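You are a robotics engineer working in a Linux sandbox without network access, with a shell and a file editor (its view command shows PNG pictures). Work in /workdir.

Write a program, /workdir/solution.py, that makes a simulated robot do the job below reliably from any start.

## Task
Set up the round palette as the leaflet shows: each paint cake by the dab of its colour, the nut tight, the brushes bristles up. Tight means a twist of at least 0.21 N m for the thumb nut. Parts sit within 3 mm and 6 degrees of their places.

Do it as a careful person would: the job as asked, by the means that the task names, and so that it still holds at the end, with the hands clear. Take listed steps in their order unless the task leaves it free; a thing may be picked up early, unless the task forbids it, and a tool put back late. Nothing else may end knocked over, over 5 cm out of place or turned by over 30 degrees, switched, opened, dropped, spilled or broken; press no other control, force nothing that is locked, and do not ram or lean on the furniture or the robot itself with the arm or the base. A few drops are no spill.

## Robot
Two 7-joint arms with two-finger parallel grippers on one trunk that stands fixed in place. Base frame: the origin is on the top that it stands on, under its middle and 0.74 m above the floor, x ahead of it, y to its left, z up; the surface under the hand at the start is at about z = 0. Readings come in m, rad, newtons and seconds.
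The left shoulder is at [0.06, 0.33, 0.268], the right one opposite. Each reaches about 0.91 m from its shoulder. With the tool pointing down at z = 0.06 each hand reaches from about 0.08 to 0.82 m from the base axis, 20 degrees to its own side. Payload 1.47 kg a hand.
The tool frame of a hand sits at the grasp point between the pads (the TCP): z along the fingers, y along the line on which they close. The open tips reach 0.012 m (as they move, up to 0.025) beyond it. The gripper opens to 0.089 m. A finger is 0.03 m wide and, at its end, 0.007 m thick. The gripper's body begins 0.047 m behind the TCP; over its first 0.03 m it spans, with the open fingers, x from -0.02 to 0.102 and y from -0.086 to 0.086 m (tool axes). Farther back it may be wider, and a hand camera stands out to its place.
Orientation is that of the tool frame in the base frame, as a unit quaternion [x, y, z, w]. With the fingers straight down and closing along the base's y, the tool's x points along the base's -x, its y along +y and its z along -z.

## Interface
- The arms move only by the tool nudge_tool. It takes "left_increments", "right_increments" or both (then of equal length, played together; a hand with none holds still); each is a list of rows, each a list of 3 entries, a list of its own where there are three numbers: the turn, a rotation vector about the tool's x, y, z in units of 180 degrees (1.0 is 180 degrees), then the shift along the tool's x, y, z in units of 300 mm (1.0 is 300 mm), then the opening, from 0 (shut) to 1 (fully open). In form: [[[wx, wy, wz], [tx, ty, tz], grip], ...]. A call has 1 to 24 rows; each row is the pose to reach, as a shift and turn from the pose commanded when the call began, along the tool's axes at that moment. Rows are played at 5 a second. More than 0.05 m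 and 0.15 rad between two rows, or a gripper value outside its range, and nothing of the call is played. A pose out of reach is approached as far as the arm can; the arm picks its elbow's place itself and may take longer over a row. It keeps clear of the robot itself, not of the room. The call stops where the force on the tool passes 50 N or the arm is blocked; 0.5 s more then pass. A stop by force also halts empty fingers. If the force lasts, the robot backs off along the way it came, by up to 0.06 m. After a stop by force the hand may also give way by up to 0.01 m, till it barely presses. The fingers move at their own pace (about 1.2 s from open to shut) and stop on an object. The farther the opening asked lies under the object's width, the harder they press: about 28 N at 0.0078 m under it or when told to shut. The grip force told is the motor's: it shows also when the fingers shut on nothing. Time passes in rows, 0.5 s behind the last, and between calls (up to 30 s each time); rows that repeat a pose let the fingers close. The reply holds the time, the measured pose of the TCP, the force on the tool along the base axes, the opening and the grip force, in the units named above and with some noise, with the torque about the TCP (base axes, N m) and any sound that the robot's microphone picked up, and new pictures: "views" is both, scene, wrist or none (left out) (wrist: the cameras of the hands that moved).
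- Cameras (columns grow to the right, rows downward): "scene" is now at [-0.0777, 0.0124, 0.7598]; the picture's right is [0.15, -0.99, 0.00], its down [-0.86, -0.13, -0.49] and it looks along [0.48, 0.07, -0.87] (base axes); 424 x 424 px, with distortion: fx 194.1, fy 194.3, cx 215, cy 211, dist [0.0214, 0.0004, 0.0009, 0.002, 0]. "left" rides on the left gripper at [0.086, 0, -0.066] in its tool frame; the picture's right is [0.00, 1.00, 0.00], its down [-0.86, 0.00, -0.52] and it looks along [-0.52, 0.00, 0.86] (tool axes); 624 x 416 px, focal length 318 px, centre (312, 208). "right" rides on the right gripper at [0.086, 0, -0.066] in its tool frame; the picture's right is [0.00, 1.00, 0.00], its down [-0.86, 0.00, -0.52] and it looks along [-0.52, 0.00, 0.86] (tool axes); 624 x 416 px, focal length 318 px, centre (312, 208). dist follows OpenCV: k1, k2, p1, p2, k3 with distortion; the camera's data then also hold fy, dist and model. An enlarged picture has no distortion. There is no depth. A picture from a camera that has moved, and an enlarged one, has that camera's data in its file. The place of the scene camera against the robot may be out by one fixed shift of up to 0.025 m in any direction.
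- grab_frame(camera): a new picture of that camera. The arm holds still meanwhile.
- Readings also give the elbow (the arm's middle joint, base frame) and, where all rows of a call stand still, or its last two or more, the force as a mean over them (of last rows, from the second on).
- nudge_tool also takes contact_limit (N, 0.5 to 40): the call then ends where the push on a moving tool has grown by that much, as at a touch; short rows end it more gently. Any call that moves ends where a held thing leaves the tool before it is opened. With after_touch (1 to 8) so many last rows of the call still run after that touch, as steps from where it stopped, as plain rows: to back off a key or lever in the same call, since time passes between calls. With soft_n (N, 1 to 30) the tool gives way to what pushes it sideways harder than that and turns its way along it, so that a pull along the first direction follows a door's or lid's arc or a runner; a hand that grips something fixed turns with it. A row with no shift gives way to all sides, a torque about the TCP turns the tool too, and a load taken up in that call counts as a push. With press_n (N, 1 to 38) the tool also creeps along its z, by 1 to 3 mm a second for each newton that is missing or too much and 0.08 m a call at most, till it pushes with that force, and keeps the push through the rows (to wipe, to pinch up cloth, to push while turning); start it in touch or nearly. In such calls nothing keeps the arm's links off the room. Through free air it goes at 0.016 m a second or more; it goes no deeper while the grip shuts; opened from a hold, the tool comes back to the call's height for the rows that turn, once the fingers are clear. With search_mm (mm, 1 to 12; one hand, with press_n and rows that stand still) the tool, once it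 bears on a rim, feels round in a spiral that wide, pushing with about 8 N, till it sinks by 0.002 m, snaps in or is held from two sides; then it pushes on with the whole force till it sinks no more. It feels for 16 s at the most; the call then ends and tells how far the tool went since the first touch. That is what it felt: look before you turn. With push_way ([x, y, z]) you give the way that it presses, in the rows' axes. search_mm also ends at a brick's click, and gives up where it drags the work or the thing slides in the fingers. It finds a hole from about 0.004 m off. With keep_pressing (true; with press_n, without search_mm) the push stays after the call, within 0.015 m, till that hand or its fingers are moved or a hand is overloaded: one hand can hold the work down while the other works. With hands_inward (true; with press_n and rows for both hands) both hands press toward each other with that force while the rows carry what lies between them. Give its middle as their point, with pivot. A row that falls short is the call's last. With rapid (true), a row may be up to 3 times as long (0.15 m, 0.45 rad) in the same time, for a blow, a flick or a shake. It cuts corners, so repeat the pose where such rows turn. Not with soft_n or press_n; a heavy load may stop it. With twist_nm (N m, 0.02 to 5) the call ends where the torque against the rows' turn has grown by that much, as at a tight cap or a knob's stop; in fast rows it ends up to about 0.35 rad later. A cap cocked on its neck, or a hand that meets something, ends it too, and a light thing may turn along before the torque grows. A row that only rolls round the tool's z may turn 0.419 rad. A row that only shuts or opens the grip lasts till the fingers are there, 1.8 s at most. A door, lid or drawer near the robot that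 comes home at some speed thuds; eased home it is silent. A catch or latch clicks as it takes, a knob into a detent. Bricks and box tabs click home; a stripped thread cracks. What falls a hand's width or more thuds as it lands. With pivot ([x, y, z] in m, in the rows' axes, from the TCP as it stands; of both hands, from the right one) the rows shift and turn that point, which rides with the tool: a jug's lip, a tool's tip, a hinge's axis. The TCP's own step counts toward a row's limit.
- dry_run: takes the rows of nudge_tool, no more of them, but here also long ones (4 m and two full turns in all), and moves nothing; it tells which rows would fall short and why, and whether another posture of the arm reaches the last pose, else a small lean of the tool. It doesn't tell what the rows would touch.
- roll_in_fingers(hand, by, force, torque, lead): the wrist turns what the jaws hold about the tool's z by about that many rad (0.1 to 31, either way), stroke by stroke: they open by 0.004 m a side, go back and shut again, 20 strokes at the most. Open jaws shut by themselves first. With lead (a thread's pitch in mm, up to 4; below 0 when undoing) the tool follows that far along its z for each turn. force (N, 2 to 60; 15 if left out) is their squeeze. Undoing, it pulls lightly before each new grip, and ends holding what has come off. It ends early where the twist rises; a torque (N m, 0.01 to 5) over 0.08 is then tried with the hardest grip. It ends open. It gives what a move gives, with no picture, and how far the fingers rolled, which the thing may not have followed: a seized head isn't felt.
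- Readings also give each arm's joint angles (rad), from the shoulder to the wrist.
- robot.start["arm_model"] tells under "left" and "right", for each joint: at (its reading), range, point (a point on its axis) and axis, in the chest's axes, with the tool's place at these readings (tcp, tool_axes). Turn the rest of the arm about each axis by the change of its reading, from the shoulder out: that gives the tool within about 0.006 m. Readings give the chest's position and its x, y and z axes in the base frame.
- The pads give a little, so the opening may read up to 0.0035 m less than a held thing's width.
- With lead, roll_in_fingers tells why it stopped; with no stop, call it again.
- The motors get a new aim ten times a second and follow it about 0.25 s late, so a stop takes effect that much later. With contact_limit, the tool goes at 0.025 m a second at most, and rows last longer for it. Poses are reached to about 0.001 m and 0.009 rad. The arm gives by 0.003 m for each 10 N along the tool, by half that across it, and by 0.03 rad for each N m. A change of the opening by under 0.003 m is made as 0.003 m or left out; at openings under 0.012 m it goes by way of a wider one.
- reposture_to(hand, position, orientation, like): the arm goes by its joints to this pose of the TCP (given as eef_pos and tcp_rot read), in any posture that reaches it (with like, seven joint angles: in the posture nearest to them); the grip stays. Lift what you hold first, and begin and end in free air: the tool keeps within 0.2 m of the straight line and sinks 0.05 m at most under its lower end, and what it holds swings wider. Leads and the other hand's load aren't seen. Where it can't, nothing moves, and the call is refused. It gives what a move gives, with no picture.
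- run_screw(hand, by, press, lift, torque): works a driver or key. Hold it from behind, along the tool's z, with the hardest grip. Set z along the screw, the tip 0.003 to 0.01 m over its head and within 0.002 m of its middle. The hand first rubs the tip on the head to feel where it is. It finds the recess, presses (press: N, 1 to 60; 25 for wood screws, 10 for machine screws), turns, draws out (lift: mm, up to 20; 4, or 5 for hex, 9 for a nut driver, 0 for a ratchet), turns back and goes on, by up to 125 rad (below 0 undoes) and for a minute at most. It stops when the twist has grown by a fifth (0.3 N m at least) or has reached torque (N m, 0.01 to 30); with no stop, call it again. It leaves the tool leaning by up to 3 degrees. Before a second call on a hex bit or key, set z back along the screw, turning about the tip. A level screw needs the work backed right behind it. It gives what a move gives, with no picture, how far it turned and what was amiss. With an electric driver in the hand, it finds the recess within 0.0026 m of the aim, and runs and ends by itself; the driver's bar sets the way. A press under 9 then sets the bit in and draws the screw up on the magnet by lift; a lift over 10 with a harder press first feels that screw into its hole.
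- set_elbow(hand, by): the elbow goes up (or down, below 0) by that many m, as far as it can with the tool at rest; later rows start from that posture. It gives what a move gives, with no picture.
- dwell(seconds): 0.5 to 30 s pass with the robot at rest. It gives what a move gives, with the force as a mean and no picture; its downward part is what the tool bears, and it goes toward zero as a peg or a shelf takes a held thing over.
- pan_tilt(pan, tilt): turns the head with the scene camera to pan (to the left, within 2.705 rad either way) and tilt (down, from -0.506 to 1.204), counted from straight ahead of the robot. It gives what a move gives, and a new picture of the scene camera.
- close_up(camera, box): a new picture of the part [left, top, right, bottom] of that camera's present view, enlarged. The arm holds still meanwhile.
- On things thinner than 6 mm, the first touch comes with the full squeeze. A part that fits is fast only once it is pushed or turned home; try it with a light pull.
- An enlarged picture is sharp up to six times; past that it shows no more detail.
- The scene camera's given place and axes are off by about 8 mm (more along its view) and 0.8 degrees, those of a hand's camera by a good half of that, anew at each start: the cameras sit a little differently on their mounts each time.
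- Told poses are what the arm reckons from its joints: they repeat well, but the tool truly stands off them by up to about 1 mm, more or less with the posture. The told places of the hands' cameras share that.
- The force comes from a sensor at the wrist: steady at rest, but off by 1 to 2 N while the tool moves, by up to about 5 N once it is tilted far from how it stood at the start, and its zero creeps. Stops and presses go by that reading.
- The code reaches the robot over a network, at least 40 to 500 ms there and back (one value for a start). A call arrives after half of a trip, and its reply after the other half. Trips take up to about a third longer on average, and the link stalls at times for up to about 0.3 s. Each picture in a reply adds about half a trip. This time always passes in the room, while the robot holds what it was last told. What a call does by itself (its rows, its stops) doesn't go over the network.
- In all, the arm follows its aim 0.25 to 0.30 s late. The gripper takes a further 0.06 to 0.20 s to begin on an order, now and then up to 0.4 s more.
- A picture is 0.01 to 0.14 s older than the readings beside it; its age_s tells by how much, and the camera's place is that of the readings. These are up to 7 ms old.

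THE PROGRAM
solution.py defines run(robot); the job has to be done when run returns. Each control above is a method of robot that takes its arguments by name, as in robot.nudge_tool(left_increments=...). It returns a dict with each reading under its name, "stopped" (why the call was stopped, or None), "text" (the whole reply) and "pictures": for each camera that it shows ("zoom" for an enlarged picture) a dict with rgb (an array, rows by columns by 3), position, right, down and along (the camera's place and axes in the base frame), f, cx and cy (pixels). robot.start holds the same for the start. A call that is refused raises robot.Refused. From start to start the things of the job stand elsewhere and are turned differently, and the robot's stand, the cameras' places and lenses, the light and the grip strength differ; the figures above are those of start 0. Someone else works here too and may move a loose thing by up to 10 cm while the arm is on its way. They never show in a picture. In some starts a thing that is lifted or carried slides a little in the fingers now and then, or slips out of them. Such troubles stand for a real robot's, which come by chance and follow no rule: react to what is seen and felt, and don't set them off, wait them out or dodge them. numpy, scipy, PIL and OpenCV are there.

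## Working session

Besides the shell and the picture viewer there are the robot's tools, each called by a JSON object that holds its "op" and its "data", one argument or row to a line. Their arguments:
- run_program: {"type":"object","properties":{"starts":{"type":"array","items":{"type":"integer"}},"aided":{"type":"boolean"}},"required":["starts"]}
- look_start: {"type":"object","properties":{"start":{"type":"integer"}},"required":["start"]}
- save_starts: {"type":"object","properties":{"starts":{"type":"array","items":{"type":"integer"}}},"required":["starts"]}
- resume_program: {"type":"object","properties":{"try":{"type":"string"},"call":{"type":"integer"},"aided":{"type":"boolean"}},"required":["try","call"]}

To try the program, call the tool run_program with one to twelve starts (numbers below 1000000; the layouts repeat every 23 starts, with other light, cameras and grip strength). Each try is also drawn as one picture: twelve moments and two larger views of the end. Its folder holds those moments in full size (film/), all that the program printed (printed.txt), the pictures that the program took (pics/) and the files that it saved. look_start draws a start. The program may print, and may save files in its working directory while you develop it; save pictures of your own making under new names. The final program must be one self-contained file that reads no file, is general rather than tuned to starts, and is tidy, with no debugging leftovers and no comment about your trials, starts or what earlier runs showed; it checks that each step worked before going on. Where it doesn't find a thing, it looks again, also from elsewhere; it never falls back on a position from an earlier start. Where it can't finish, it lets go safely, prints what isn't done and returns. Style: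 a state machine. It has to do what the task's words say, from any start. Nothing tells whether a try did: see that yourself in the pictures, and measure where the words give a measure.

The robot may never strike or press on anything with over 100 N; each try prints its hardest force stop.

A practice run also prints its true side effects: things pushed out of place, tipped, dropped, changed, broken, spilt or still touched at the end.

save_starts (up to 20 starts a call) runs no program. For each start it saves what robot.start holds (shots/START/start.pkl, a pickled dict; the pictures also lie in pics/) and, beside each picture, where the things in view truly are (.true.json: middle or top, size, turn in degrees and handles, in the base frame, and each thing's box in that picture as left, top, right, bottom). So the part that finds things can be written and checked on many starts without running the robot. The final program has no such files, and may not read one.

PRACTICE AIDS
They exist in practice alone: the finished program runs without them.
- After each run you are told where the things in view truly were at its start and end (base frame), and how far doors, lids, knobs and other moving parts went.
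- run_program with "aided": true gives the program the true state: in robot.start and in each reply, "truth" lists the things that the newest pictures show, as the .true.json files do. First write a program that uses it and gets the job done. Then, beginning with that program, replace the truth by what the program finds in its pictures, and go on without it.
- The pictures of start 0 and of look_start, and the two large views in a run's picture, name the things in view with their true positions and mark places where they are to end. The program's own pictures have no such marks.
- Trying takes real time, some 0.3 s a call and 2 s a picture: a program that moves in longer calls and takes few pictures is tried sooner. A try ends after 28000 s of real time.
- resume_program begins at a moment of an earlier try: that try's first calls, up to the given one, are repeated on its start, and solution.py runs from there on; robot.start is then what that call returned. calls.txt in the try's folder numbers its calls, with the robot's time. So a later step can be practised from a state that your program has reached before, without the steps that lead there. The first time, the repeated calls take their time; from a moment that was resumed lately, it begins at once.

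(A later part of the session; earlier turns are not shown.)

```bash
cd /workdir; cat src/p1_base.py src/p2_arm.py
```

```text
"""Sets up the round palette as its leaflet shows.

The hand cameras survey the table and are calibrated on the dish. A state machine then takes
the parts in the leaflet's order: it locates a part, grips it, measures how it sits in the
fingers and where the dish stands, inserts it by feel and checks by eye that it is seated.
Lengths are in m, angles in rad; poses are 4 x 4 matrices in the base frame.
"""
from contextlib import suppress
from copy import copy
from dataclasses import dataclass
from enum import Enum, auto
from functools import partial

import cv2
import numpy as np
from scipy import ndimage, stats
from scipy.optimize import least_squares, linear_sum_assignment
from scipy.sparse.csgraph import dijkstra
from scipy.spatial.transform import Rotation

# ---------------------------------------------------------------------------------------------
# The kit
# ---------------------------------------------------------------------------------------------


@dataclass(frozen=True)
class Grip:
    """A way to hold an upright part: the fingers close along its y."""
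    pitch: float        # of the fingers from straight down; above 0 the camera is on top
    depth: float        # how far the fingers' leading corner passes the part's axis
    level: float        # of the fingers' lowest corner, over the part's underside
    cost: float


@dataclass(frozen=True)
class Kind:
    """Shape of a part. Its frame sits at its middle, with z pointing up once it is in place."""
    name: str
    colours: tuple
    radius: float       # half the side, if it is square
    height: float
    drop: float         # from this far over its seat it slides home when it is let go
    grips: tuple
    rounding: float = 0.0       # radius of its rims
    boss: float = 0.0           # height of a narrower stub under it
    square: bool = False
    reversible: bool = True
    mirror: float = 0.0         # share of its outline that may vanish as it mirrors the mat

    @property
    def span(self):
        """From where to where along its z the part has its full width and its own colour."""
        foot = -self.height / 2
        return (foot, foot + BRUSH_HANDLE) if self is BRUSH else (foot + self.boss, -foot)


# The cakes in the order of the leaflet's steps 2 to 4.
CAKE_ORDER = ("pink", "red", "orange", "yellow", "green", "teal", "blue", "purple",
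              "black", "grey", "brown", "beige")
CAKE = Kind("paint cake", CAKE_ORDER, 0.0189, 0.019, 0.003, (
    Grip(0, 0.015, 0.008, 0), Grip(0.3, 0.021, 0.008, 0.6), Grip(-0.3, 0.021, 0.008, 1),
    Grip(0.6, 0.021, 0.008, 1.4), Grip(-0.6, 0.018, 0.008, 2), Grip(0.9, 0.016, 0.008, 2.5)),
    rounding=0.002)
PLATE = Kind("brush plate", ("wood",), 0.0275, 0.014, 0.006, (
    Grip(0.54, 0.012, 0.002, 0), Grip(0.72, 0.014, 0.002, 0.5), Grip(0.3, 0.018, 0.002, 0.5),
    Grip(0, 0.015, 0.002, 0.8), Grip(-0.5, 0.010, 0.002, 2)), square=True)
SLEEVE = Kind("spacer sleeve", ("steel",), 0.011, 0.050, 0.01, (
    Grip(0, 0.015, 0.026, 0), Grip(0.35, 0.019, 0.022, 0.6), Grip(-0.3, 0.019, 0.022, 1),
    Grip(0.8, 0.009, 0.012, 2), Grip(-0.8, 0.009, 0.012, 2.5), Grip(1.1, 0.009, 0.016, 2.5)),
    mirror=0.15)
NUT = Kind("thumb nut", ("brass",), 0.0135, 0.018, 0.004, (
    Grip(0, 0.015, 0.007, 0), Grip(0.4, 0.021, 0.004, 1), Grip(-0.4, 0.018, 0.004, 1.5),
    Grip(0.8, 0.0115, -0.004, 3), Grip(-0.8, 0.0115, -0.004, 3.5)), boss=0.006, reversible=False)
BRUSH = Kind("brush", ("lacquer",), 0.0056, 0.162, 0.009, (
    Grip(-0.75, 0.007, 0.103, 0), Grip(-1.0, 0.007, 0.104, 0.7), Grip(-1.2, 0.006, 0.107, 2),
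    Grip(-1.0, 0.0045, 0.092, 1.5), Grip(-1.2, 0.0045, 0.092, 2.5), Grip(1.35, 0.0045, 0.093, 4),
    Grip(1.4, 0.007, 0.115, 6)), reversible=False)
KINDS = (BRUSH, PLATE, SLEEVE, NUT, CAKE)

DISH_RADIUS, DISH_FLOOR = 0.136, 0.012
WELL_RING, WELL_RADIUS, WELL_RIM = 0.095, 0.023, 0.019
DAB_RING, DAB_LEVEL, DAB_HALF_AXES = 0.1255, 0.0127, (0.0073, 0.0116)
POST_HALF, POST_SHOULDER, POST_TOP = 0.005, 0.090, 0.100
CRUISE = POST_TOP + 0.015       # things are carried with their underside at this height
THREAD_START, THREAD_PITCH_MM = 0.0975, 1.25
TIGHTENING_NM = 0.30            # the task asks for 0.21 at least
SEAT_SHIFT, BRUSH_SEAT_SHIFT, SEAT_TURN = 0.0025, 0.005, np.radians(5.5)
PLATE_HOLES = 0.0187 * np.array([(1, 1, 0), (1, -1, 0), (-1, 1, 0), (-1, -1, 0)])
PLATE_HOLE_RADIUS, PLATE_SQUARE_HALF = 0.0066, 0.0055
SLEEVE_BORE, NUT_BORE, NUT_BOSS_RADIUS = 0.0072, 0.004, 0.008
BRUSH_TAPER, BRUSH_HANDLE, BRUSH_FERRULE = 0.012, 0.105, 0.133    # from the handle's end
BRUSH_END_RADIUS = 0.003
BRUSH_ON_REST, REST_SPAN, REST_HALF_WIDTH, REST_TOP = 0.018, (0.043, 0.111), 0.02, 0.02
LEAFLET_WIDTH, LEAFLET_HEIGHT, LEAFLET_LEAN, LEAFLET_DEPTH = 0.42, 0.27, np.radians(30), 0.2
CLUTTER_HEIGHT = 0.035

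# The dabs, anticlockwise from the dish's x axis, along which the post's sides run.
DAB_ORDER = ("yellow", "black", "grey", "brown", "beige", "green", "teal", "blue", "purple",
             "pink", "red", "orange")
COLOURS = {"pink": (222, 116, 164), "red": (186, 57, 55), "orange": (222, 115, 51),
           "yellow": (234, 205, 46), "green": (71, 151, 69), "teal": (51, 155, 164),
           "blue": (58, 84, 175), "purple": (108, 70, 161), "black": (60, 60, 61),
           "grey": (138, 144, 149), "brown": (108, 73, 56), "beige": (192, 162, 104),
           "white": (230, 231, 224), "wood": (205, 140, 80), "brass": (180, 150, 70),
           "glint": (255, 255, 200), "gold": (200, 155, 50), "lacquer": (170, 55, 45),
           "steel": (140, 142, 144), "bore": (40, 44, 52), "mat": (112, 130, 152)}
SHEENS = {"brass": ("gold", "glint"), "steel": ("bore",)}       # how else a metal may look

# ---------------------------------------------------------------------------------------------
# Geometry
# ---------------------------------------------------------------------------------------------

UP = np.array([0.0, 0.0, 1.0])


class Setback(Exception):
    """A step could not be carried out; the state machine tries it afresh."""


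class NoWay(Setback):
    """A move could not be planned or was refused; nothing has moved."""


def frame(position=(0, 0, 0), turn=(0, 0, 0)):
    """Pose(s) from position(s) and rotation vector(s)."""
    position, turn = np.broadcast_arrays(np.asarray(position, float), np.asarray(turn, float))
    pose = np.tile(np.eye(4), position.shape[:-1] + (1, 1))
    matrices = Rotation.from_rotvec(turn.reshape(-1, 3).copy()).as_matrix()
    pose[..., :3, :3] = matrices.reshape(position.shape + (3,))
    pose[..., :3, 3] = position
    return pose


OVERTURNED = frame(turn=(np.pi, 0, 0))


def yawed(angles):
    return frame(turn=np.multiply.outer(angles, UP))


def moved(pose, shift):
    """The pose(s) shifted along the base axes."""
    return frame(shift) @ pose


def inverse(pose):
    return np.linalg.inv(pose)


def apply(pose, points):
    """Points (n, 3) carried by pose(s) (..., 4, 4)."""
    return points @ np.swapaxes(pose[..., :3, :3], -1, -2) + pose[..., None, :3, 3]


def turn_of(pose):
    return Rotation.from_matrix(pose[..., :3, :3]).as_rotvec()


def norm(vectors):
    return np.sqrt(np.einsum("...i,...i", vectors, vectors))


def unit(vectors):
    return vectors / np.maximum(norm(vectors), 1e-12)[..., None]


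def round_trip(count):
    return np.arange(count) * 2 * np.pi / count


def heading(angles):
    return np.stack([np.cos(angles), np.sin(angles), np.zeros_like(angles)], -1)


SPOKES = heading(round_trip(len(DAB_ORDER)))      # toward the wells and dabs, in the dish's frame


def bearing_of(pose):
    """The direction in which the pose's z points, seen from above."""
    return np.arctan2(pose[1, 2], pose[0, 2])


def between(start, end, shares):
    """Poses on the straight way from start to end."""
    shares = np.asarray(shares, float)[:, None]
    step = inverse(start) @ end
    return start @ frame(shares * step[:3, 3], shares * turn_of(step))


def aligned(pose, axis):
    """The pose turned about its origin, the shortest way, until its z lies along axis."""
    cross = np.cross(pose[:3, 2], axis)
    angle = np.arctan2(norm(cross), pose[:3, 2] @ axis)
    about = unit(cross) if norm(cross) > 1e-9 else pose[:3, 0]
    result = frame(turn=about * angle) @ pose
    result[:3, 3] = pose[:3, 3]
    return result


def levelled(pose, level):
    """The pose set upright at that height."""
    return moved(aligned(pose, UP), (level - pose[2, 3]) * UP)


def lean(pose):
    """Angle between the pose's z and the vertical."""
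    return np.arccos(np.clip(pose[..., 2, 2], -1, 1))


@dataclass(eq=False)
class Solid:
    """A cylinder about its pose's z, or a box where two half widths are given."""
    pose: np.ndarray
    half_width: object
    half_height: float

    def distance(self, points):
        local = np.abs((points - self.pose[:3, 3]) @ self.pose[:3, :3])
        if np.ndim(self.half_width):
            excess = local - [*self.half_width, self.half_height]
        else:
            excess = np.stack([norm(local[..., :2]) - self.half_width,
                               local[..., 2] - self.half_height], -1)
        return norm(np.maximum(excess, 0)) + np.minimum(excess.max(-1), 0)

    @property
    def reach(self):
        return np.hypot(np.linalg.norm(self.half_width), self.half_height)


def solid_of(kind, pose, margin=0.0):
    radius = kind.radius + margin
    return Solid(pose, (radius, radius) if kind.square else radius, kind.height / 2 + margin)


def nearest(solids, points, within=0.15):
    """Distance from each point to the nearest solid; solids farther off are skipped."""
    flat = points.reshape(-1, 3)
    result = np.full(len(flat), within)
    for solid in solids:
        near = norm(flat - solid.pose[:3, 3]) < solid.reach + within
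        if near.any():
            result[near] = np.minimum(result[near], solid.distance(flat[near]))
    return result.reshape(points.shape[:-1])


@dataclass(eq=False)
class Part:
    """One part of the kit, and what is known of it."""
    kind: Kind
    colour: str
    pose: np.ndarray = None     # where it was seen last
    merit: float = 0.0          # how sure that sighting was
    rest: Solid = None          # the rest that a brush lies on
    seat: np.ndarray = None     # its place in the dish's frame, once it is in
    upset: bool = False         # whether it may lie any way up, on anything
    attempts: int = 0

    def __str__(self):
        return f"{self.colour} {self.kind.name}" if self.kind is CAKE else self.kind.name

    def lose(self):
        """Notes that only a close look can tell where the part is."""
        self.merit, self.upset, self.seat = 0.0, True, None


@dataclass(eq=False)
class Slot:
    """Where a part belongs."""
    kind: Kind
    colour: str
    pose: np.ndarray            # in the dish's frame
    mouth: float                # how far over its seat the part first meets the well, post or hole
    screwed: bool = False       # whether the part of the step before is screwed down to it
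    part: Part = None           # what fills it

    def __str__(self):
        return str(Part(self.kind, self.colour))

    @property
    def rise(self):
        """How far over its seat the part arrives: clear of the post and of the brushes."""
        if self.kind is BRUSH:
            return BRUSH.height + 0.03
        return max(self.mouth + 0.03, CRUISE - self.pose[2, 3] + self.kind.height / 2)

    def is_for(self, part):
        return part.kind is self.kind and part.colour == self.colour

    def holds(self, pose):
        """Whether a part at that pose in the dish's frame sits in this slot."""
        error = inverse(self.pose) @ matched(self.kind, pose, self.pose)
        shift = np.hypot(norm(error[:2, 3]), max(error[2, 3], 0))
        return (shift < (BRUSH_SEAT_SHIFT if self.kind is BRUSH else SEAT_SHIFT)
                and norm(turn_of(error)) < SEAT_TURN)


def leaflet_slots():
    """The places of all parts, in the order of the leaflet's steps."""
    def slot(kind, colour, foot, mouth, spot=(0, 0, 0), screwed=False):
        return Slot(kind, colour, frame(spot + (foot + kind.height / 2) * UP), mouth - foot, screwed)

    wells = dict(zip(DAB_ORDER, SPOKES * WELL_RING))
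    lower_plate = DISH_FLOOR + PLATE.height
    return [*[slot(CAKE, colour, DISH_FLOOR, WELL_RIM, wells[colour]) for colour in CAKE_ORDER],
            slot(PLATE, "wood", DISH_FLOOR, POST_TOP),
            slot(SLEEVE, "steel", lower_plate, POST_TOP),
            slot(PLATE, "wood", lower_plate + SLEEVE.height, POST_TOP),
            slot(NUT, "brass", THREAD_START, POST_TOP),
            slot(NUT, "brass", POST_SHOULDER, POST_TOP, screwed=True),
            *[slot(BRUSH, "lacquer", DISH_FLOOR, POST_SHOULDER, hole) for hole in PLATE_HOLES]]


def matched(kind, pose, like):
    """Of the poses in which a part looks as it does at pose, the one that is nearest to like."""
    if kind.reversible and pose[:3, 2] @ like[:3, 2] < 0:
        pose = pose @ OVERTURNED
    turn = inverse(pose) @ like
    spin = np.arctan2(turn[1, 0] - turn[0, 1], turn[0, 0] + turn[1, 1])
    return pose @ yawed(np.round(spin / (np.pi / 2)) * np.pi / 2 if kind.square else spin)


def balls_of(kind, pose):
    """Balls (x, y, z, radius) that fill a part."""
    size = min(kind.radius, kind.height / 2, 0.007)
    spread, top = kind.radius - size, kind.height / 2 - size
    ring = heading(round_trip(8)) * spread
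    if kind.square:
        ring[1::2] *= np.sqrt(2)
    ring = np.vstack([ring, np.zeros(3)]) if spread > 0 else np.zeros((1, 3))
    levels = np.linspace(-top, top, int(np.ceil(top / size)) + 1)
    centres = apply(pose, np.concatenate([ring + level * UP for level in levels]))
    return np.c_[centres, np.full(len(centres), size)]


def skin_of(kind, count=50):
    """Spots spread over a part's body, and their normals times the areas that they stand for."""
    low, high = kind.span
    shares = (np.arange(count)[:, None] + 0.5) / count
    outward = heading(np.arange(count) * np.pi * (3 - np.sqrt(5)))
    rim = outward / np.abs(outward).max(1, keepdims=True) if kind.square else outward
    wall, face = rim * kind.radius + (low + shares * (high - low)) * UP, rim * kind.radius * np.sqrt(shares)
    normals = [2 * (high - low) * (np.trunc(rim) if kind.square else rim),
               *(np.tile(side * kind.radius * UP, (count, 1)) for side in (-1, 1))]
    return np.vstack([wall, face + low * UP, face + high * UP]), np.vstack(normals) * np.pi * kind.radius / count


def ball_gap(first, second):
    """Least gap between two sets of balls (..., n, 4) and (..., m, 4)."""
    centres, others = first[..., :3], second[..., :3]
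    squares = (norm(centres)[..., :, None] ** 2 + norm(others)[..., None, :] ** 2
               - 2 * centres @ np.swapaxes(others, -1, -2))
    gaps = np.sqrt(np.maximum(squares, 0)) - first[..., :, None, 3] - second[..., None, :, 3]
    return gaps.min((-1, -2))


def carried(pose, balls):
    """Balls (n, 4) carried by pose(s)."""
    centres = apply(pose, balls[:, :3])
    return np.concatenate([centres, np.broadcast_to(balls[:, 3:], centres.shape[:-1] + (1,))], -1)


# ---------------------------------------------------------------------------------------------
# The robot
# ---------------------------------------------------------------------------------------------

FULL_OPENING = 0.0888
FINGER_HALF_WIDTH = 0.015
FINGERS_DOWN = OVERTURNED
CAMERA_MOUNT = frame((0.0863, 0, -0.0664), (0, -0.5435, 0)) @ yawed(np.pi / 2)
GRIPPER_BODY = np.array([(0, y, -0.068, 0.023) for y in (-0.03, -0.01, 0.01, 0.03)]
                        + [(0, y, -0.1, 0.032) for y in (-0.02, 0.02)]
                        + [(0, 0, -0.135, 0.046), (0, 0, -0.17, 0.048), (0, 0, -0.21, 0.042), (0, 0, -0.25, 0.042)]
                        + [(-0.046, 0, -0.092, 0.02), (-0.046, 0, -0.115, 0.02)]
                        + [(0.094, 0, -0.08, 0.021), (0.072, 0, -0.103, 0.009), (0.055, 0, -0.115, 0.009)])
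MAST = np.array([(0, 0, 0.02, 0.03), (0, 0, 0.06, 0.025), (0, 0, 0.1, 0.022), (-0.04, 0, 0.12, 0.025)]
                + [(-0.14 * (z - 0.12), 0, z, 0.022) for z in np.arange(0.14, 0.72, 0.03)]
                + [(-0.08, 0, 0.76, 0.08)])


def fingertip(opening):
    """How far the tips reach beyond the TCP; the fingers swing on parallel links."""
    return np.sqrt(0.055 ** 2 - (opening / 2 - 0.0089) ** 2) - 0.030


def finger_balls(opening):
    """The fingers and their links, as balls in the tool frame."""
    tip, half = fingertip(opening), opening / 2
    joint = np.array([0, half + 0.010, tip - 0.045, 0.013])
    knuckle = np.array([0, 0.045 + 0.355 * opening, -0.04 - 0.4 * opening, 0.012])
    one = np.array([(x, half + 0.0035, tip - z, 0.0035)
                    for x in np.linspace(-0.0125, 0.0125, 5) for z in (0.003, 0.011)]
                   + [(x, half + 0.007, tip - z, 0.0075) for x in (-0.008, 0.008) for z in (0.022, 0.034)]
                   + [joint, (joint + knuckle) / 2, knuckle])
    return np.vstack([one, one * [1, -1, 1, 1]])


def hand_balls(opening):
    return np.vstack([finger_balls(opening), GRIPPER_BODY])


class Link:
    """The line to the robot; it keeps the newest readings."""

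    def __init__(self, robot):
        self.robot = robot
        self.readings = dict(robot.start)

    def call(self, control, **arguments):
        try:
            reply = getattr(self.robot, control)(**arguments)
        except self.robot.Refused as refusal:
            raise NoWay(f"{control} was refused: {refusal}") from refusal
        self.readings.update(reply)
        return reply


class Arm:
    """Kinematics and moves of one arm, and what its hand holds."""

    def __init__(self, link, side):
        self.link, self.side = link, side
        model = link.readings["arm_model"][side]
        chest = np.array(link.readings["chest position"])
        self.zero = np.array(model["at"])
        self.low, self.high = np.array(model["range"]).T
        self.points = np.array(model["point"]) + chest
        self.axes = unit(np.array(model["axis"]))
        self.flange = frame(np.array(model["tcp"]) + chest,
                            Rotation.from_matrix(np.array(model["tool_axes"]).T).as_rotvec())
        self.shoulder = self.points[1]
        self.outward = np.sign(self.shoulder[1])
        self.column = np.array([(*self.shoulder[:2], z, radius) for z, radius in
                                ((-0.01, 0.066), (0.04, 0.052), (0.09, 0.05), (0.14, 0.05), (0.19, 0.055))])
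        self.aim = self.pose                # the pose last commanded
        self.grip = self.opening            # the opening last commanded
        self.camera_error = np.eye(4)       # shift and turn of the camera on its mount
        self.mat_tint = None                # the mat's tint as that camera sees it
        self.load = None                    # the part in the fingers
        self.hold = None                    # its pose in the tool frame
        self.at_rest = self.keep_out()      # where the arm stands while the other one works

    def reading(self, name):
        return self.link.readings[f"{self.side}_{name}"]

    @property
    def pose(self):
        return frame(self.reading("eef_pos"), Rotation.from_quat(self.reading("tcp_rot")).as_rotvec())

    @property
    def joints(self):
        return np.array(self.reading("joint angles"))

    @property
    def opening(self):
        return self.reading("width")

    def forward(self, postures):
        """Tool poses, and points on and directions of the joint axes, for postures (n, 7)."""
        turns = frame(turn=(postures - self.zero)[..., None] * self.axes)
        turns[..., :3, 3] = self.points - np.einsum("njab,jb->nja", turns[..., :3, :3], self.points)
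        chain = turns.copy()
        for joint in range(1, 7):
            chain[:, joint] = chain[:, joint - 1] @ turns[:, joint]
        axes = np.einsum("njab,jb->nja", chain[..., :3, :3], self.axes)
        points = np.einsum("njab,jb->nja", chain[..., :3, :3], self.points) + chain[..., :3, 3]
        return chain[:, -1] @ self.flange, points, axes

    def solve(self, poses, seeds, steps=12):
        """Postures near the seeds that reach the poses, and which of them do."""
        postures = np.array(seeds, float)
        for _ in range(steps):
            tools, points, axes = self.forward(postures)
            error = np.c_[poses[:, :3, 3] - tools[:, :3, 3],
                          0.3 * turn_of(poses[:, :3, :3] @ np.swapaxes(tools[:, :3, :3], 1, 2))]
            columns = np.concatenate([np.cross(axes, tools[:, None, :3, 3] - points), 0.3 * axes], -1)
            free = np.ones_like(postures)
            for _ in range(2):
                usable = columns * free[..., None]
                gram = np.swapaxes(usable, 1, 2) @ usable + 2e-4 * np.eye(6)
                change = (usable @ np.linalg.solve(gram, error[..., None]))[..., 0]
                free *= ~(((postures <= self.low + 0.06) & (change < 0))
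                          | ((postures >= self.high - 0.06) & (change > 0)))
            change /= np.maximum(np.abs(change).max(1, keepdims=True) / 0.5, 1)
            postures = np.clip(postures + change, self.low + 0.06, self.high - 0.06)
        return postures, norm(error) < 0.002

    def postures_for(self, poses):
        """Elbow-up postures for the poses: (indices of the poses, postures)."""
        swings = np.array([(0, 0), (0.9, 0), (-0.9, 0), (0, 1.6), (0, -1.6), (0, 2.8), (0, -2.8)])
        index = np.repeat(np.arange(len(poses)), len(swings))
        elbow, wrist = np.tile(swings, (len(poses), 1)).T
        toward = poses[index, :3, 3] - 0.2 * poses[index, :3, 2] - self.shoulder
        bearing = np.arctan2(toward[:, 1], toward[:, 0]) * self.axes[0, 2]
        seeds = np.tile([0, -0.1, 0, 2.1, 0, 1.0, 0], (len(index), 1))
        seeds[:, 0], seeds[:, 2], seeds[:, 4] = bearing - 0.8 * elbow, elbow, wrist
        tools, _, axes = self.forward(seeds)
        across, wanted = tools[:, :3, 0], poses[index, :3, 0]
        seeds[:, 6] = np.arctan2(np.sum(np.cross(across, wanted) * axes[:, 6], 1), np.sum(across * wanted, 1))
        postures, reached = self.solve(poses[index], np.clip(seeds, self.low + 0.1, self.high - 0.1), 25)
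        return index[reached], postures[reached]

    def strain(self, postures):
        """How awkward the postures are: twisted, stretched or near a joint's stop."""
        room = np.minimum(postures - self.low, self.high - postures)
        return (0.5 * postures[:, 2] ** 2 + 0.12 * postures[:, 4] ** 2
                + 6 * (np.maximum(0.35 - room, 0) ** 2).sum(1)
                + 3 * np.maximum(0.7 - postures[:, 3], 0))

    def shape(self, postures):
        """Tool poses, and the upper arm and the forearm as balls."""
        tools, points, axes = self.forward(postures)
        shoulder, bend, elbow, wrist = (points[:, joint] for joint in (1, 2, 3, 4))
        along = axes[:, 4] * np.sum((wrist - elbow) * axes[:, 4], 1, keepdims=True)

        def balls(*entries):
            return np.stack([np.c_[centre, np.full(len(centre), radius)] for centre, radius in entries], 1)

        upper = balls(*[(shoulder + share * (bend - shoulder) + side * axes[:, 1], 0.05)
                        for share in (0, 0.25) for side in (-0.045, 0.045)],
                      *[(shoulder + share * (bend - shoulder), 0.055) for share in (0.5, 0.75)],
                      *[(elbow + side * axes[:, 3], 0.05) for side in (-0.045, 0.045)])
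        lower = balls(*[(wrist - share * along, 0.05) for share in (0.8, 0.6, 0.4, 0.2)],
                      *[(wrist + side * axes[:, 5], 0.042) for side in (-0.025, 0.025)])
        return tools, upper, lower

    def balls(self):
        """The whole arm as it stands."""
        _, upper, lower = self.shape(self.joints[None])
        return np.vstack([self.column, upper[0], lower[0], carried(self.pose, hand_balls(self.opening))])

    def keep_out(self):
        """The room that the robot keeps free round this arm; more round the links that move."""
        balls = np.vstack([self.balls(), carried(self.pose, self.burden())])
        balls[len(self.column):, 3] += 0.015
        return balls

    def burden(self):
        """The hand and what it holds, as balls in the tool frame."""
        balls = hand_balls(self.opening)
        return np.vstack([balls, balls_of(self.load.kind, self.hold)]) if self.load else balls

    def lowest(self):
        """Height of the lowest point of the hand and of what it holds."""
        balls = carried(self.pose, self.burden())
        return (balls[:, 2] - balls[:, 3]).min()

    def is_gripping(self):
        """Whether something keeps the fingers from the opening that they were told."""
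        return self.opening > self.grip + 0.0025

    def _play(self, poses, **options):
        steps = inverse(self.aim) @ poses
        grip = float(np.clip(self.grip / FULL_OPENING, 0, 1))
        rows = [[(turn_of(step) / np.pi).tolist(), (step[:3, 3] / 0.3).tolist(), grip] for step in steps]
        reply = self.link.call("nudge_tool", **{f"{self.side}_increments": rows}, **options)
        return reply["stopped"] or next((f"{key}: {reply[key]}" for key in reply if "out of reach" in key), None)

    def _resync(self):
        if norm(self.pose[:3, 3] - self.aim[:3, 3]) > 0.003 or norm(turn_of(inverse(self.aim) @ self.pose)) > 0.03:
            self.aim = self.pose

    def glide(self, goal, stride=0.035, **options):
        """Moves the tool straight to goal. Returns why it was stopped, if it was."""
        start = self.aim
        way = goal[:3, 3] - start[:3, 3]
        count = int(np.ceil(max(norm(way) / stride, norm(turn_of(inverse(start) @ goal)) / 0.12, 1)))
        poses = between(start, goal, np.arange(1, count + 1) / count)
        stopped = None
        for first in range(0, count, 24):
            stopped = self._play(poses[first:first + 24], **options)
            self.aim = poses[first:first + 24][-1]
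            if stopped:
                share = (self.pose[:3, 3] - start[:3, 3]) @ way / max(way @ way, 1e-9)
                self.aim = between(start, goal, [share])[0]
                break
        self._resync()
        return stopped

    def rise(self, height, **options):
        return self.glide(moved(self.aim, height * UP), **options)

    def set_opening(self, opening):
        self.grip = opening
        self._play(self.aim[None])

    def press_down(self, force, **options):
        self._play(np.stack([self.aim] * 2), press_n=force, push_way=(-self.aim[2, :3]).tolist(), **options)
        self.aim = self.pose

    def swing(self, goal, posture):
        """Goes by the joints to goal, in that posture. Returns why it was stopped, if it was."""
        reply = self.link.call("reposture_to", hand=self.side, position=goal[:3, 3].tolist(),
                               orientation=Rotation.from_matrix(goal[:3, :3]).as_quat().tolist(),
                               like=posture.tolist())
        self.aim = goal
        self._resync()
        return reply["stopped"]

    def roll(self, angle, **options):
        """Screws on what is between the jaws. Returns the reply."""
        reply = self.link.call("roll_in_fingers", hand=self.side, by=angle, **options)
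        self.aim, self.grip = self.pose, self.opening
        return reply
```

```bash
cd /workdir; cat src/p3_room.py src/p4_view.py
```

```text
# ---------------------------------------------------------------------------------------------
# The room and the ways through it
# ---------------------------------------------------------------------------------------------

HOVER_MARGIN, OWN_MARGIN = 0.03, 0.028      # least gaps at rest: to the room and to the robot
TRAVEL_MARGIN, TRAVEL_FLOOR = 0.05, POST_TOP + 0.003
FUNNEL = 0.06               # the margin's growth with each rad that a way leads from a tight end
LOADED_SWING = 1.2          # the most that a joint turns at one go while the hand is loaded
UNSURVEYED = (Solid(frame((0.4, 0, 0)), (1.2, 1.5), LEAFLET_HEIGHT - 0.01),
              Solid(frame((1.14, 0, 0)), (0.5, 1.5), 1.5))


@dataclass
class Descent:
    """A way down to one of several poses."""
    cost: float
    index: int
    top: np.ndarray         # the pose that it starts from
    posture: np.ndarray


class Room:
    """What the arms have to keep clear of, and how they get about."""

    def __init__(self, arms):
        self.arms = arms
        self.fixtures = list(UNSURVEYED)
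        self.clutter = []
        self.mat = None         # the mat's outline
        self.dish = None
        self.parts = []
        self.shunned = []

    def other(self, arm):
        return next(other for other in self.arms if other is not arm)

    def place_dish(self, pose):
        self.dish = pose
        for part in self.parts:
            if part.seat is not None:
                part.pose = pose @ part.seat

    def note(self, part, sighting):
        """Takes down where a loose part was seen, or with None that it was missed."""
        part.merit = sighting.merit if sighting else 0.0
        if sighting:
            part.pose = sighting.pose
            if part.kind is BRUSH and not part.upset:
                part.rest = rest_under(part.pose)
            self.clutter = [solid for solid in self.clutter if solid.distance(part.pose[:3, 3]) > 0]

    def loose(self):
        """The parts that are neither in place nor in a hand."""
        return [part for part in self.parts
                if part.seat is None and all(part is not arm.load for arm in self.arms)]

    def mat_margin(self, point):
        """How far the point lies within the mat's outline."""
        return cv2.pointPolygonTest(self.mat, point[:2].tolist(), True)

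    def is_on_mat(self, point, margin=0.0):
        """Whether the point lies over the mat, and beside the dish and the fixtures."""
        return (self.mat_margin(point) > margin
                and norm(point[:2] - self.dish[:2, 3]) > DISH_RADIUS + margin
                and nearest(self.fixtures, point) > margin)

    def free_spots(self, arm, without):
        """A few places on the mat, in the arm's easy reach, that are far from everything."""
        grid = np.meshgrid(np.arange(0.2, 0.56, 0.03), np.arange(-0.1, 0.6, 0.03) * arm.outward, [0])
        points = np.array([point for point in np.stack(grid, -1).reshape(-1, 3) if self.is_on_mat(point, 0.04)])
        gaps = nearest(self.solids(without), points, 0.1)
        return points[np.argsort(0.15 * norm(points - (0.36, 0.25 * arm.outward, 0)) - gaps)[:9:3]]

    def uprights(self, without=None):
        """Everything that stands out from the table and from the dish's floor."""
        held = [arm.load for arm in self.arms]
        solids = [solid_of(part.kind, part.pose) for part in self.parts
                  if part.merit and part is not without and part not in held]
        if self.dish is not None:
            solids += [Solid(self.dish, POST_HALF * 1.3, POST_TOP)]
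        return solids + self.clutter + self.fixtures

    def solids(self, without=None):
        solids = self.uprights(without) + [part.rest for part in self.parts if part.rest]
        return solids if self.dish is None else [*solids, Solid(self.dish, DISH_RADIUS, DISH_FLOOR), *self.wells()]

    def wells(self):
        return [Solid(well, WELL_RADIUS, WELL_RIM) for well in self.dish @ frame(SPOKES * WELL_RING)]

    def clearance(self, balls, without=None):
        """Least gap between each set of balls (..., n, 4) and the table with all on it."""
        gaps = np.minimum(nearest(self.solids(without), balls[..., :3], 0.12), balls[..., 2])
        return (gaps - balls[..., 3]).min(-1)

    def freedom(self, arm, postures, burden, without=None):
        """For each posture: the least gap to the room, and that to the robot itself.

        The robot guards itself as though its fingers were wide open.
        """
        tools, upper, lower = arm.shape(postures)
        hand = carried(tools, np.vstack([burden, finger_balls(FULL_OPENING)]))
        outer = np.concatenate([hand, lower], 1)
        other = self.other(arm)
        guarded = np.vstack([MAST, other.keep_out() if other.load else other.at_rest])
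        whole = np.concatenate([outer, upper], 1)
        return (self.clearance(np.concatenate([hand[:, :len(burden)], lower, upper[:, 4:]], 1), without),
                np.minimum.reduce([ball_gap(whole, guarded), ball_gap(outer, arm.column),
                                   ball_gap(outer, upper[:, :4]), ball_gap(hand, upper)]))

    def shun(self, arm, pose):
        """Notes a tool pose that has led to trouble; the like of it is chosen less readily."""
        self.shunned.append((arm, pose))

    def dislike(self, arm, poses, gap, own_gap):
        """The cost of tool poses: for tight quarters, reaching across, leaning jaws and past trouble."""
        costs = 40 * np.maximum(0.02 - gap, 0) + 60 * np.maximum(0.055 - own_gap, 0)
        costs += 2 * np.maximum(-arm.outward * poses[:, 1, 3], 0) + 3 * np.abs(poses[:, 2, 1])
        for pose in (pose for whose, pose in self.shunned if whose is arm):
            steps = inverse(pose) @ poses
            costs += 3 * np.exp(-(norm(steps[:, :3, 3]) / 0.04) ** 2 - (norm(turn_of(steps)) / 0.4) ** 2)
        return costs

    def stances(self, arm, poses, burden, margin, without=None):
        """The ways to put the tool at the poses: (indices of the poses, postures, costs)."""
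        roomy = np.flatnonzero(self.clearance(carried(poses, burden), without) > margin)
        if not len(roomy):
            return roomy, np.zeros((0, 7)), np.zeros(0)
        index, postures = arm.postures_for(poses[roomy])
        if not len(index):
            return index, postures, np.zeros(0)
        gap, own_gap = self.freedom(arm, postures, burden, without)
        costs = arm.strain(postures) + self.dislike(arm, poses[roomy[index]], gap, own_gap)
        good = (gap > margin) & (own_gap > OWN_MARGIN)
        return roomy[index[good]], postures[good], costs[good]

    def finger_room(self, poses, opening, part):
        """The gap beside the fingers as they come down to the poses; below 0 if they hit."""
        fingers = finger_balls(opening)
        lowest, *higher = (self.clearance(carried(moved(poses, rise * UP), fingers), part)
                           for rise in (0, 0.005, 0.02, 0.04))
        return np.where(lowest > -0.001, np.min(higher, 0), -1)

    def descents(self, arm, poses, rise, opening, part):
        """The ways to bring the hand down to the poses from rise above them, cheapest first."""
        gaps = self.finger_room(poses, opening, part) if len(poses) else np.zeros(0)
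        roomy = np.flatnonzero(gaps > 0.002)
        if not len(roomy):
            return []
        body = np.vstack([finger_balls(opening).reshape(2, -1, 4)[:, -3:].reshape(-1, 4), GRIPPER_BODY])
        index, postures, costs = self.stances(arm, poses[roomy], body, 0.003, part)
        if not len(index):
            return []
        index = roomy[index]
        tops = moved(poses[index], rise * UP)
        postures, reached = arm.solve(tops, postures)
        gap, own_gap = self.freedom(arm, postures, body)
        costs += 0.5 * arm.strain(postures) + self.dislike(arm, tops, gap, own_gap)
        costs += 500 * np.maximum(0.0055 - gaps[index], 0)
        return [Descent(costs[way], index[way], tops[way], postures[way]) for way in np.argsort(costs)
                if reached[way] and gap[way] > 0.003 and own_gap[way] > OWN_MARGIN]

    def route(self, arm, goal):
        """Postures that lead from where the arm stands to goal, clear of everything."""
        burden = arm.burden()

        def lowest(postures):
            return (apply(arm.forward(postures)[0], burden[:, :3])[..., 2] - burden[:, 3]).min(1)

        ends = np.stack([arm.joints, goal])
        gap, own_gap = self.freedom(arm, ends, burden)
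        own_margin = min(0.045, own_gap.min() - 0.003)
        floor = min(TRAVEL_FLOOR, lowest(ends).min() - 0.003)

        def is_clear(postures):
            gaps, own_gaps = self.freedom(arm, postures, burden)
            funnels = gap - 0.003 + FUNNEL * np.abs(postures[:, None] - ends).max(-1)
            margins = funnels.min(1, initial=TRAVEL_MARGIN)
            return (gaps > margins) & (own_gaps > own_margin) & (lowest(postures) > floor)

        def is_open(start, end):
            way = np.linspace(start, end, 3 + int(np.abs(end - start)[:6].sum() / 0.06 + abs(end - start)[6] / 0.2))
            places = arm.forward(way)[0][:, :3, 3]
            stray = norm(places - np.linspace(places[0], places[-1], len(way))).max()
            sag = min(places[0, 2], places[-1, 2]) - places[:, 2].min()
            return stray < 0.15 and sag < 0.035 and is_clear(way).all()

        if is_open(*ends):
            return ends[1:]
        line = np.linspace(*ends, 5)
        tools = arm.forward(line)[0]
        tools[:, :3, 3] = np.linspace(*tools[[0, -1], :3, 3], len(line))
        outward = unit((tools[:, :3, 3] - arm.shoulder) * [1, 1, 0])
        detours = np.concatenate([moved(tools, rise * UP + push * outward)
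                                  for rise in (0, 0.05, 0.11, 0.2, 0.3) for push in (0, 0.1, -0.1)])
        vias, reached = arm.solve(detours, np.tile(line, (len(detours) // len(line), 1)), 20)
        nodes = np.vstack([ends, vias[reached & is_clear(vias)]])
        steps = nodes[:, None] - nodes
        lengths = 0.8 + np.abs(steps).max(-1) + 0.5 * norm(steps)
        checked = set()
        for _ in range(150):
            distances, before = dijkstra(lengths, indices=0, return_predecessors=True)
            if np.isinf(distances[1]):
                break
            path = [1]
            while path[0] != 0:
                path.insert(0, before[path[0]])
            for leg in zip(path, path[1:]):
                if leg not in checked and not is_open(*nodes[list(leg)]):
                    lengths[leg] = np.inf
                    break
                checked.add(leg)
            else:
                return nodes[path[1:]]
        raise NoWay(f"the {arm.side} arm has no clear way")

    def travel(self, arm, pose, posture):
        """Takes the tool to pose, with the arm in that posture."""
        corners = [arm.joints, *self.route(arm, posture)]
        stride = LOADED_SWING if arm.load else np.inf
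        route = np.vstack([np.linspace(start, end, 2 + int(np.abs(end - start).max() / stride))[1:]
                           for start, end in zip(corners, corners[1:])])
        for goal, via in zip([*arm.forward(route)[0][:-1], pose], route):
            stopped = arm.swing(goal, via)
            if stopped:
                raise Setback(f"the {arm.side} arm was stopped on its way: {stopped}")

    def travel_by_any(self, arm, ways):
        """Takes the arm to the top of the first of the descents that it can get to."""
        tried = []
        for way in ways:
            if way.index not in tried and len(tried) < 6:
                try:
                    self.travel(arm, way.top, way.posture)
                    return way
                except NoWay:
                    tried.append(way.index)
                    self.shun(arm, way.top)
        raise NoWay(f"the {arm.side} arm cannot get to where it is wanted")

    def travel_to_any(self, arm, poses, costs):
        """Takes the tool to the handiest of the poses."""
        index, postures, strains = self.stances(arm, poses, arm.burden(), HOVER_MARGIN)
        totals = costs[index] + strains + 0.4 * np.abs(postures - arm.joints).max(1, initial=0)
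        self.travel_by_any(arm, [Descent(totals[way], index[way], poses[index[way]], postures[way])
                                 for way in np.argsort(totals)])

    def park(self, arm):
        """Takes the arm up and aside, out of the way of the other one."""
        spot = arm.shoulder * [1, 1, 0] + (0.17, 0.33 * arm.outward, 0.37)
        if norm(arm.pose[:3, 3] - spot) > 0.02:
            self.travel_to_any(arm, moved(yawed(round_trip(6)) @ FINGERS_DOWN, spot), np.zeros(6))
        arm.at_rest = arm.keep_out()

    def make_way_for(self, arm):
        """Parks the other arm, unless that one holds something."""
        if not self.other(arm).load:
            self.park(self.other(arm))

# ---------------------------------------------------------------------------------------------
# Pictures
# ---------------------------------------------------------------------------------------------

LOOKING_DOWN = 0.5435       # pitch of the tool at which its camera looks straight down
MAT_COLOUR = np.array([112.0, 130.0, 152.0])
PLAN_CELL = 0.0015


def shadowed(eye, points, balls):
    """Whether a ball lies between the eye and each of the points."""
    ways = points - eye
    lengths = norm(ways)[..., None]
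    offsets = balls[:, :3] - eye
    along = ways @ offsets.T / lengths
    near = np.clip(along, 0, lengths)
    return (norm(offsets) ** 2 - near * (2 * along - near) < balls[:, 3] ** 2).any(-1)


def hidden_by(solids, eye, points):
    """Whether a solid lies between the eye and each of the points."""
    ways = unit(eye - points)
    reach = norm(eye - points)
    gone = np.full(len(points), 0.002)
    hidden = np.zeros(len(points), bool)
    solids = [solid for solid in solids
              if shadowed(eye, points, np.array([[*solid.pose[:3, 3], solid.reach]])).any()]
    for _ in range(14):
        gap = nearest(solids, points + ways * gone[:, None], 0.1)
        hidden |= (gap < 0.0002) & (gone < reach)
        gone += np.maximum(gap, 0.002)
    return hidden


def tint_of(colours):
    """Log ratios of red and of blue to green; they do not depend on the brightness."""
    logs = np.log(np.maximum(colours, 8))
    return logs[..., ::2] - logs[..., 1:2]


def mat_tint(rgb):
    """The tint of the mat in a picture that shows much of it: the commonest bluish one."""
    colours = cv2.blur(rgb, (5, 5))[::4, ::4].reshape(-1, 3).astype(float)
    tints = tint_of(colours[colours[:, 1] > 80])
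    blueness = tints[:, 1] - tints[:, 0]
    tint = np.median(tints[blueness >= np.median(blueness)], 0)
    for _ in range(3):
        gaps = norm(tints - tint)
        tint = np.median(tints[gaps <= max(0.08, gaps.min())], 0)
    return tint


class View:
    """A picture of a hand's camera, balanced so that the mat has its usual colour."""

    def __init__(self, arm, picture, body):
        axes = np.c_[picture["right"], picture["down"], picture["along"]]
        self.told = frame(picture["position"], Rotation.from_matrix(axes).as_rotvec())
        self.arm, self.tool = arm, self.told @ inverse(CAMERA_MOUNT)
        fingers = carried(self.tool, finger_balls(arm.opening)) + [0, 0, 0, 0.0015]
        self.blockers = np.vstack([fingers, body])
        self.focal, self.centre = picture["f"], np.array([picture["cx"], picture["cy"]]) - 0.5
        rgb = np.ascontiguousarray(picture["rgb"])
        self.size = np.array(rgb.shape[1::-1])
        if arm.mat_tint is None:
            arm.mat_tint = mat_tint(rgb)
        smooth = cv2.blur(rgb.astype(np.float32), (3, 3))
        mat = (norm(tint_of(smooth) - arm.mat_tint) < 0.08) & (smooth[..., 1] > 60)
        green = np.median(smooth[mat, 1]) if mat.mean() > 0.03 else MAT_COLOUR[1]
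        gain = MAT_COLOUR / (green * np.exp(np.insert(arm.mat_tint, 1, 0)))
        self.image = (rgb * gain).astype(np.float32)

    @property
    def pose(self):
        return self.told @ self.arm.camera_error

    @property
    def eye(self):
        return self.pose[:3, 3]

    @property
    def middle(self):
        """The point of the table in the picture's middle."""
        return self.on_level(self.centre, 0)

    def between_fingers(self):
        """The same view for what lies between the pads, which nothing hides."""
        view = copy(self)
        view.blockers = np.zeros((0, 4))
        return view

    def pixels(self, points):
        pose = self.pose
        local = (points - pose[:3, 3]) @ pose[:3, :3]
        return local[..., :2] / np.maximum(local[..., 2:], 1e-3) * self.focal + self.centre

    def on_level(self, pixels, level):
        """The points at that height which the pixels show."""
        flat = (np.asarray(pixels, float) - self.centre) / self.focal
        rays = np.concatenate([flat, np.ones_like(flat[..., :1])], -1) @ self.pose[:3, :3].T
        return self.eye + rays * (level - self.eye[2]) / np.minimum(rays[..., 2:], -1e-3)

    def scale(self, points):
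        """Pixels to the metre at the points."""
        return self.focal / norm(points - self.eye)

    def frames(self, pixels):
        return ((pixels > 3) & (pixels < self.size - 4)).all(-1)

    def shows(self, points, solids=()):
        """Whether the points lie in the picture, with no solid and none of the robot before them."""
        shown = self.frames(self.pixels(points))
        shown[shown] = ~shadowed(self.eye, points[shown], self.blockers)
        if len(solids) and shown.any():
            shown[shown] = ~hidden_by(solids, self.eye, points[shown])
        return shown

    def sample(self, pixels):
        """The colours at pixels (..., 2)."""
        grid = pixels.reshape(-1, pixels.shape[-2], 2).astype(np.float32)
        colours = cv2.remap(self.image, grid, None, cv2.INTER_LINEAR, borderMode=cv2.BORDER_REPLICATE)
        return colours.reshape(pixels.shape[:-1] + self.image.shape[2:])

    def colours(self, points):
        return self.sample(self.pixels(points))

    def plan(self, centre, reach, level, cell=PLAN_CELL):
        """The picture as a map of the plane at that height: (its points, their colours)."""
        steps = np.arange(-reach, reach, cell)
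        points = np.stack(np.meshgrid(centre[0] + steps, centre[1] + steps, [level]), -1)[:, :, 0]
        pose = self.pose
        lens = np.array([[self.focal, 0, self.centre[0]], [0, self.focal, self.centre[1]], [0, 0, 1]])
        warp = lens @ pose[:3, :3].T @ np.c_[[cell, 0, 0], [0, cell, 0], points[0, 0] - pose[:3, 3]]
        return points, cv2.warpPerspective(self.image, warp, points.shape[:2],
                                           flags=cv2.INTER_LINEAR | cv2.WARP_INVERSE_MAP)
```

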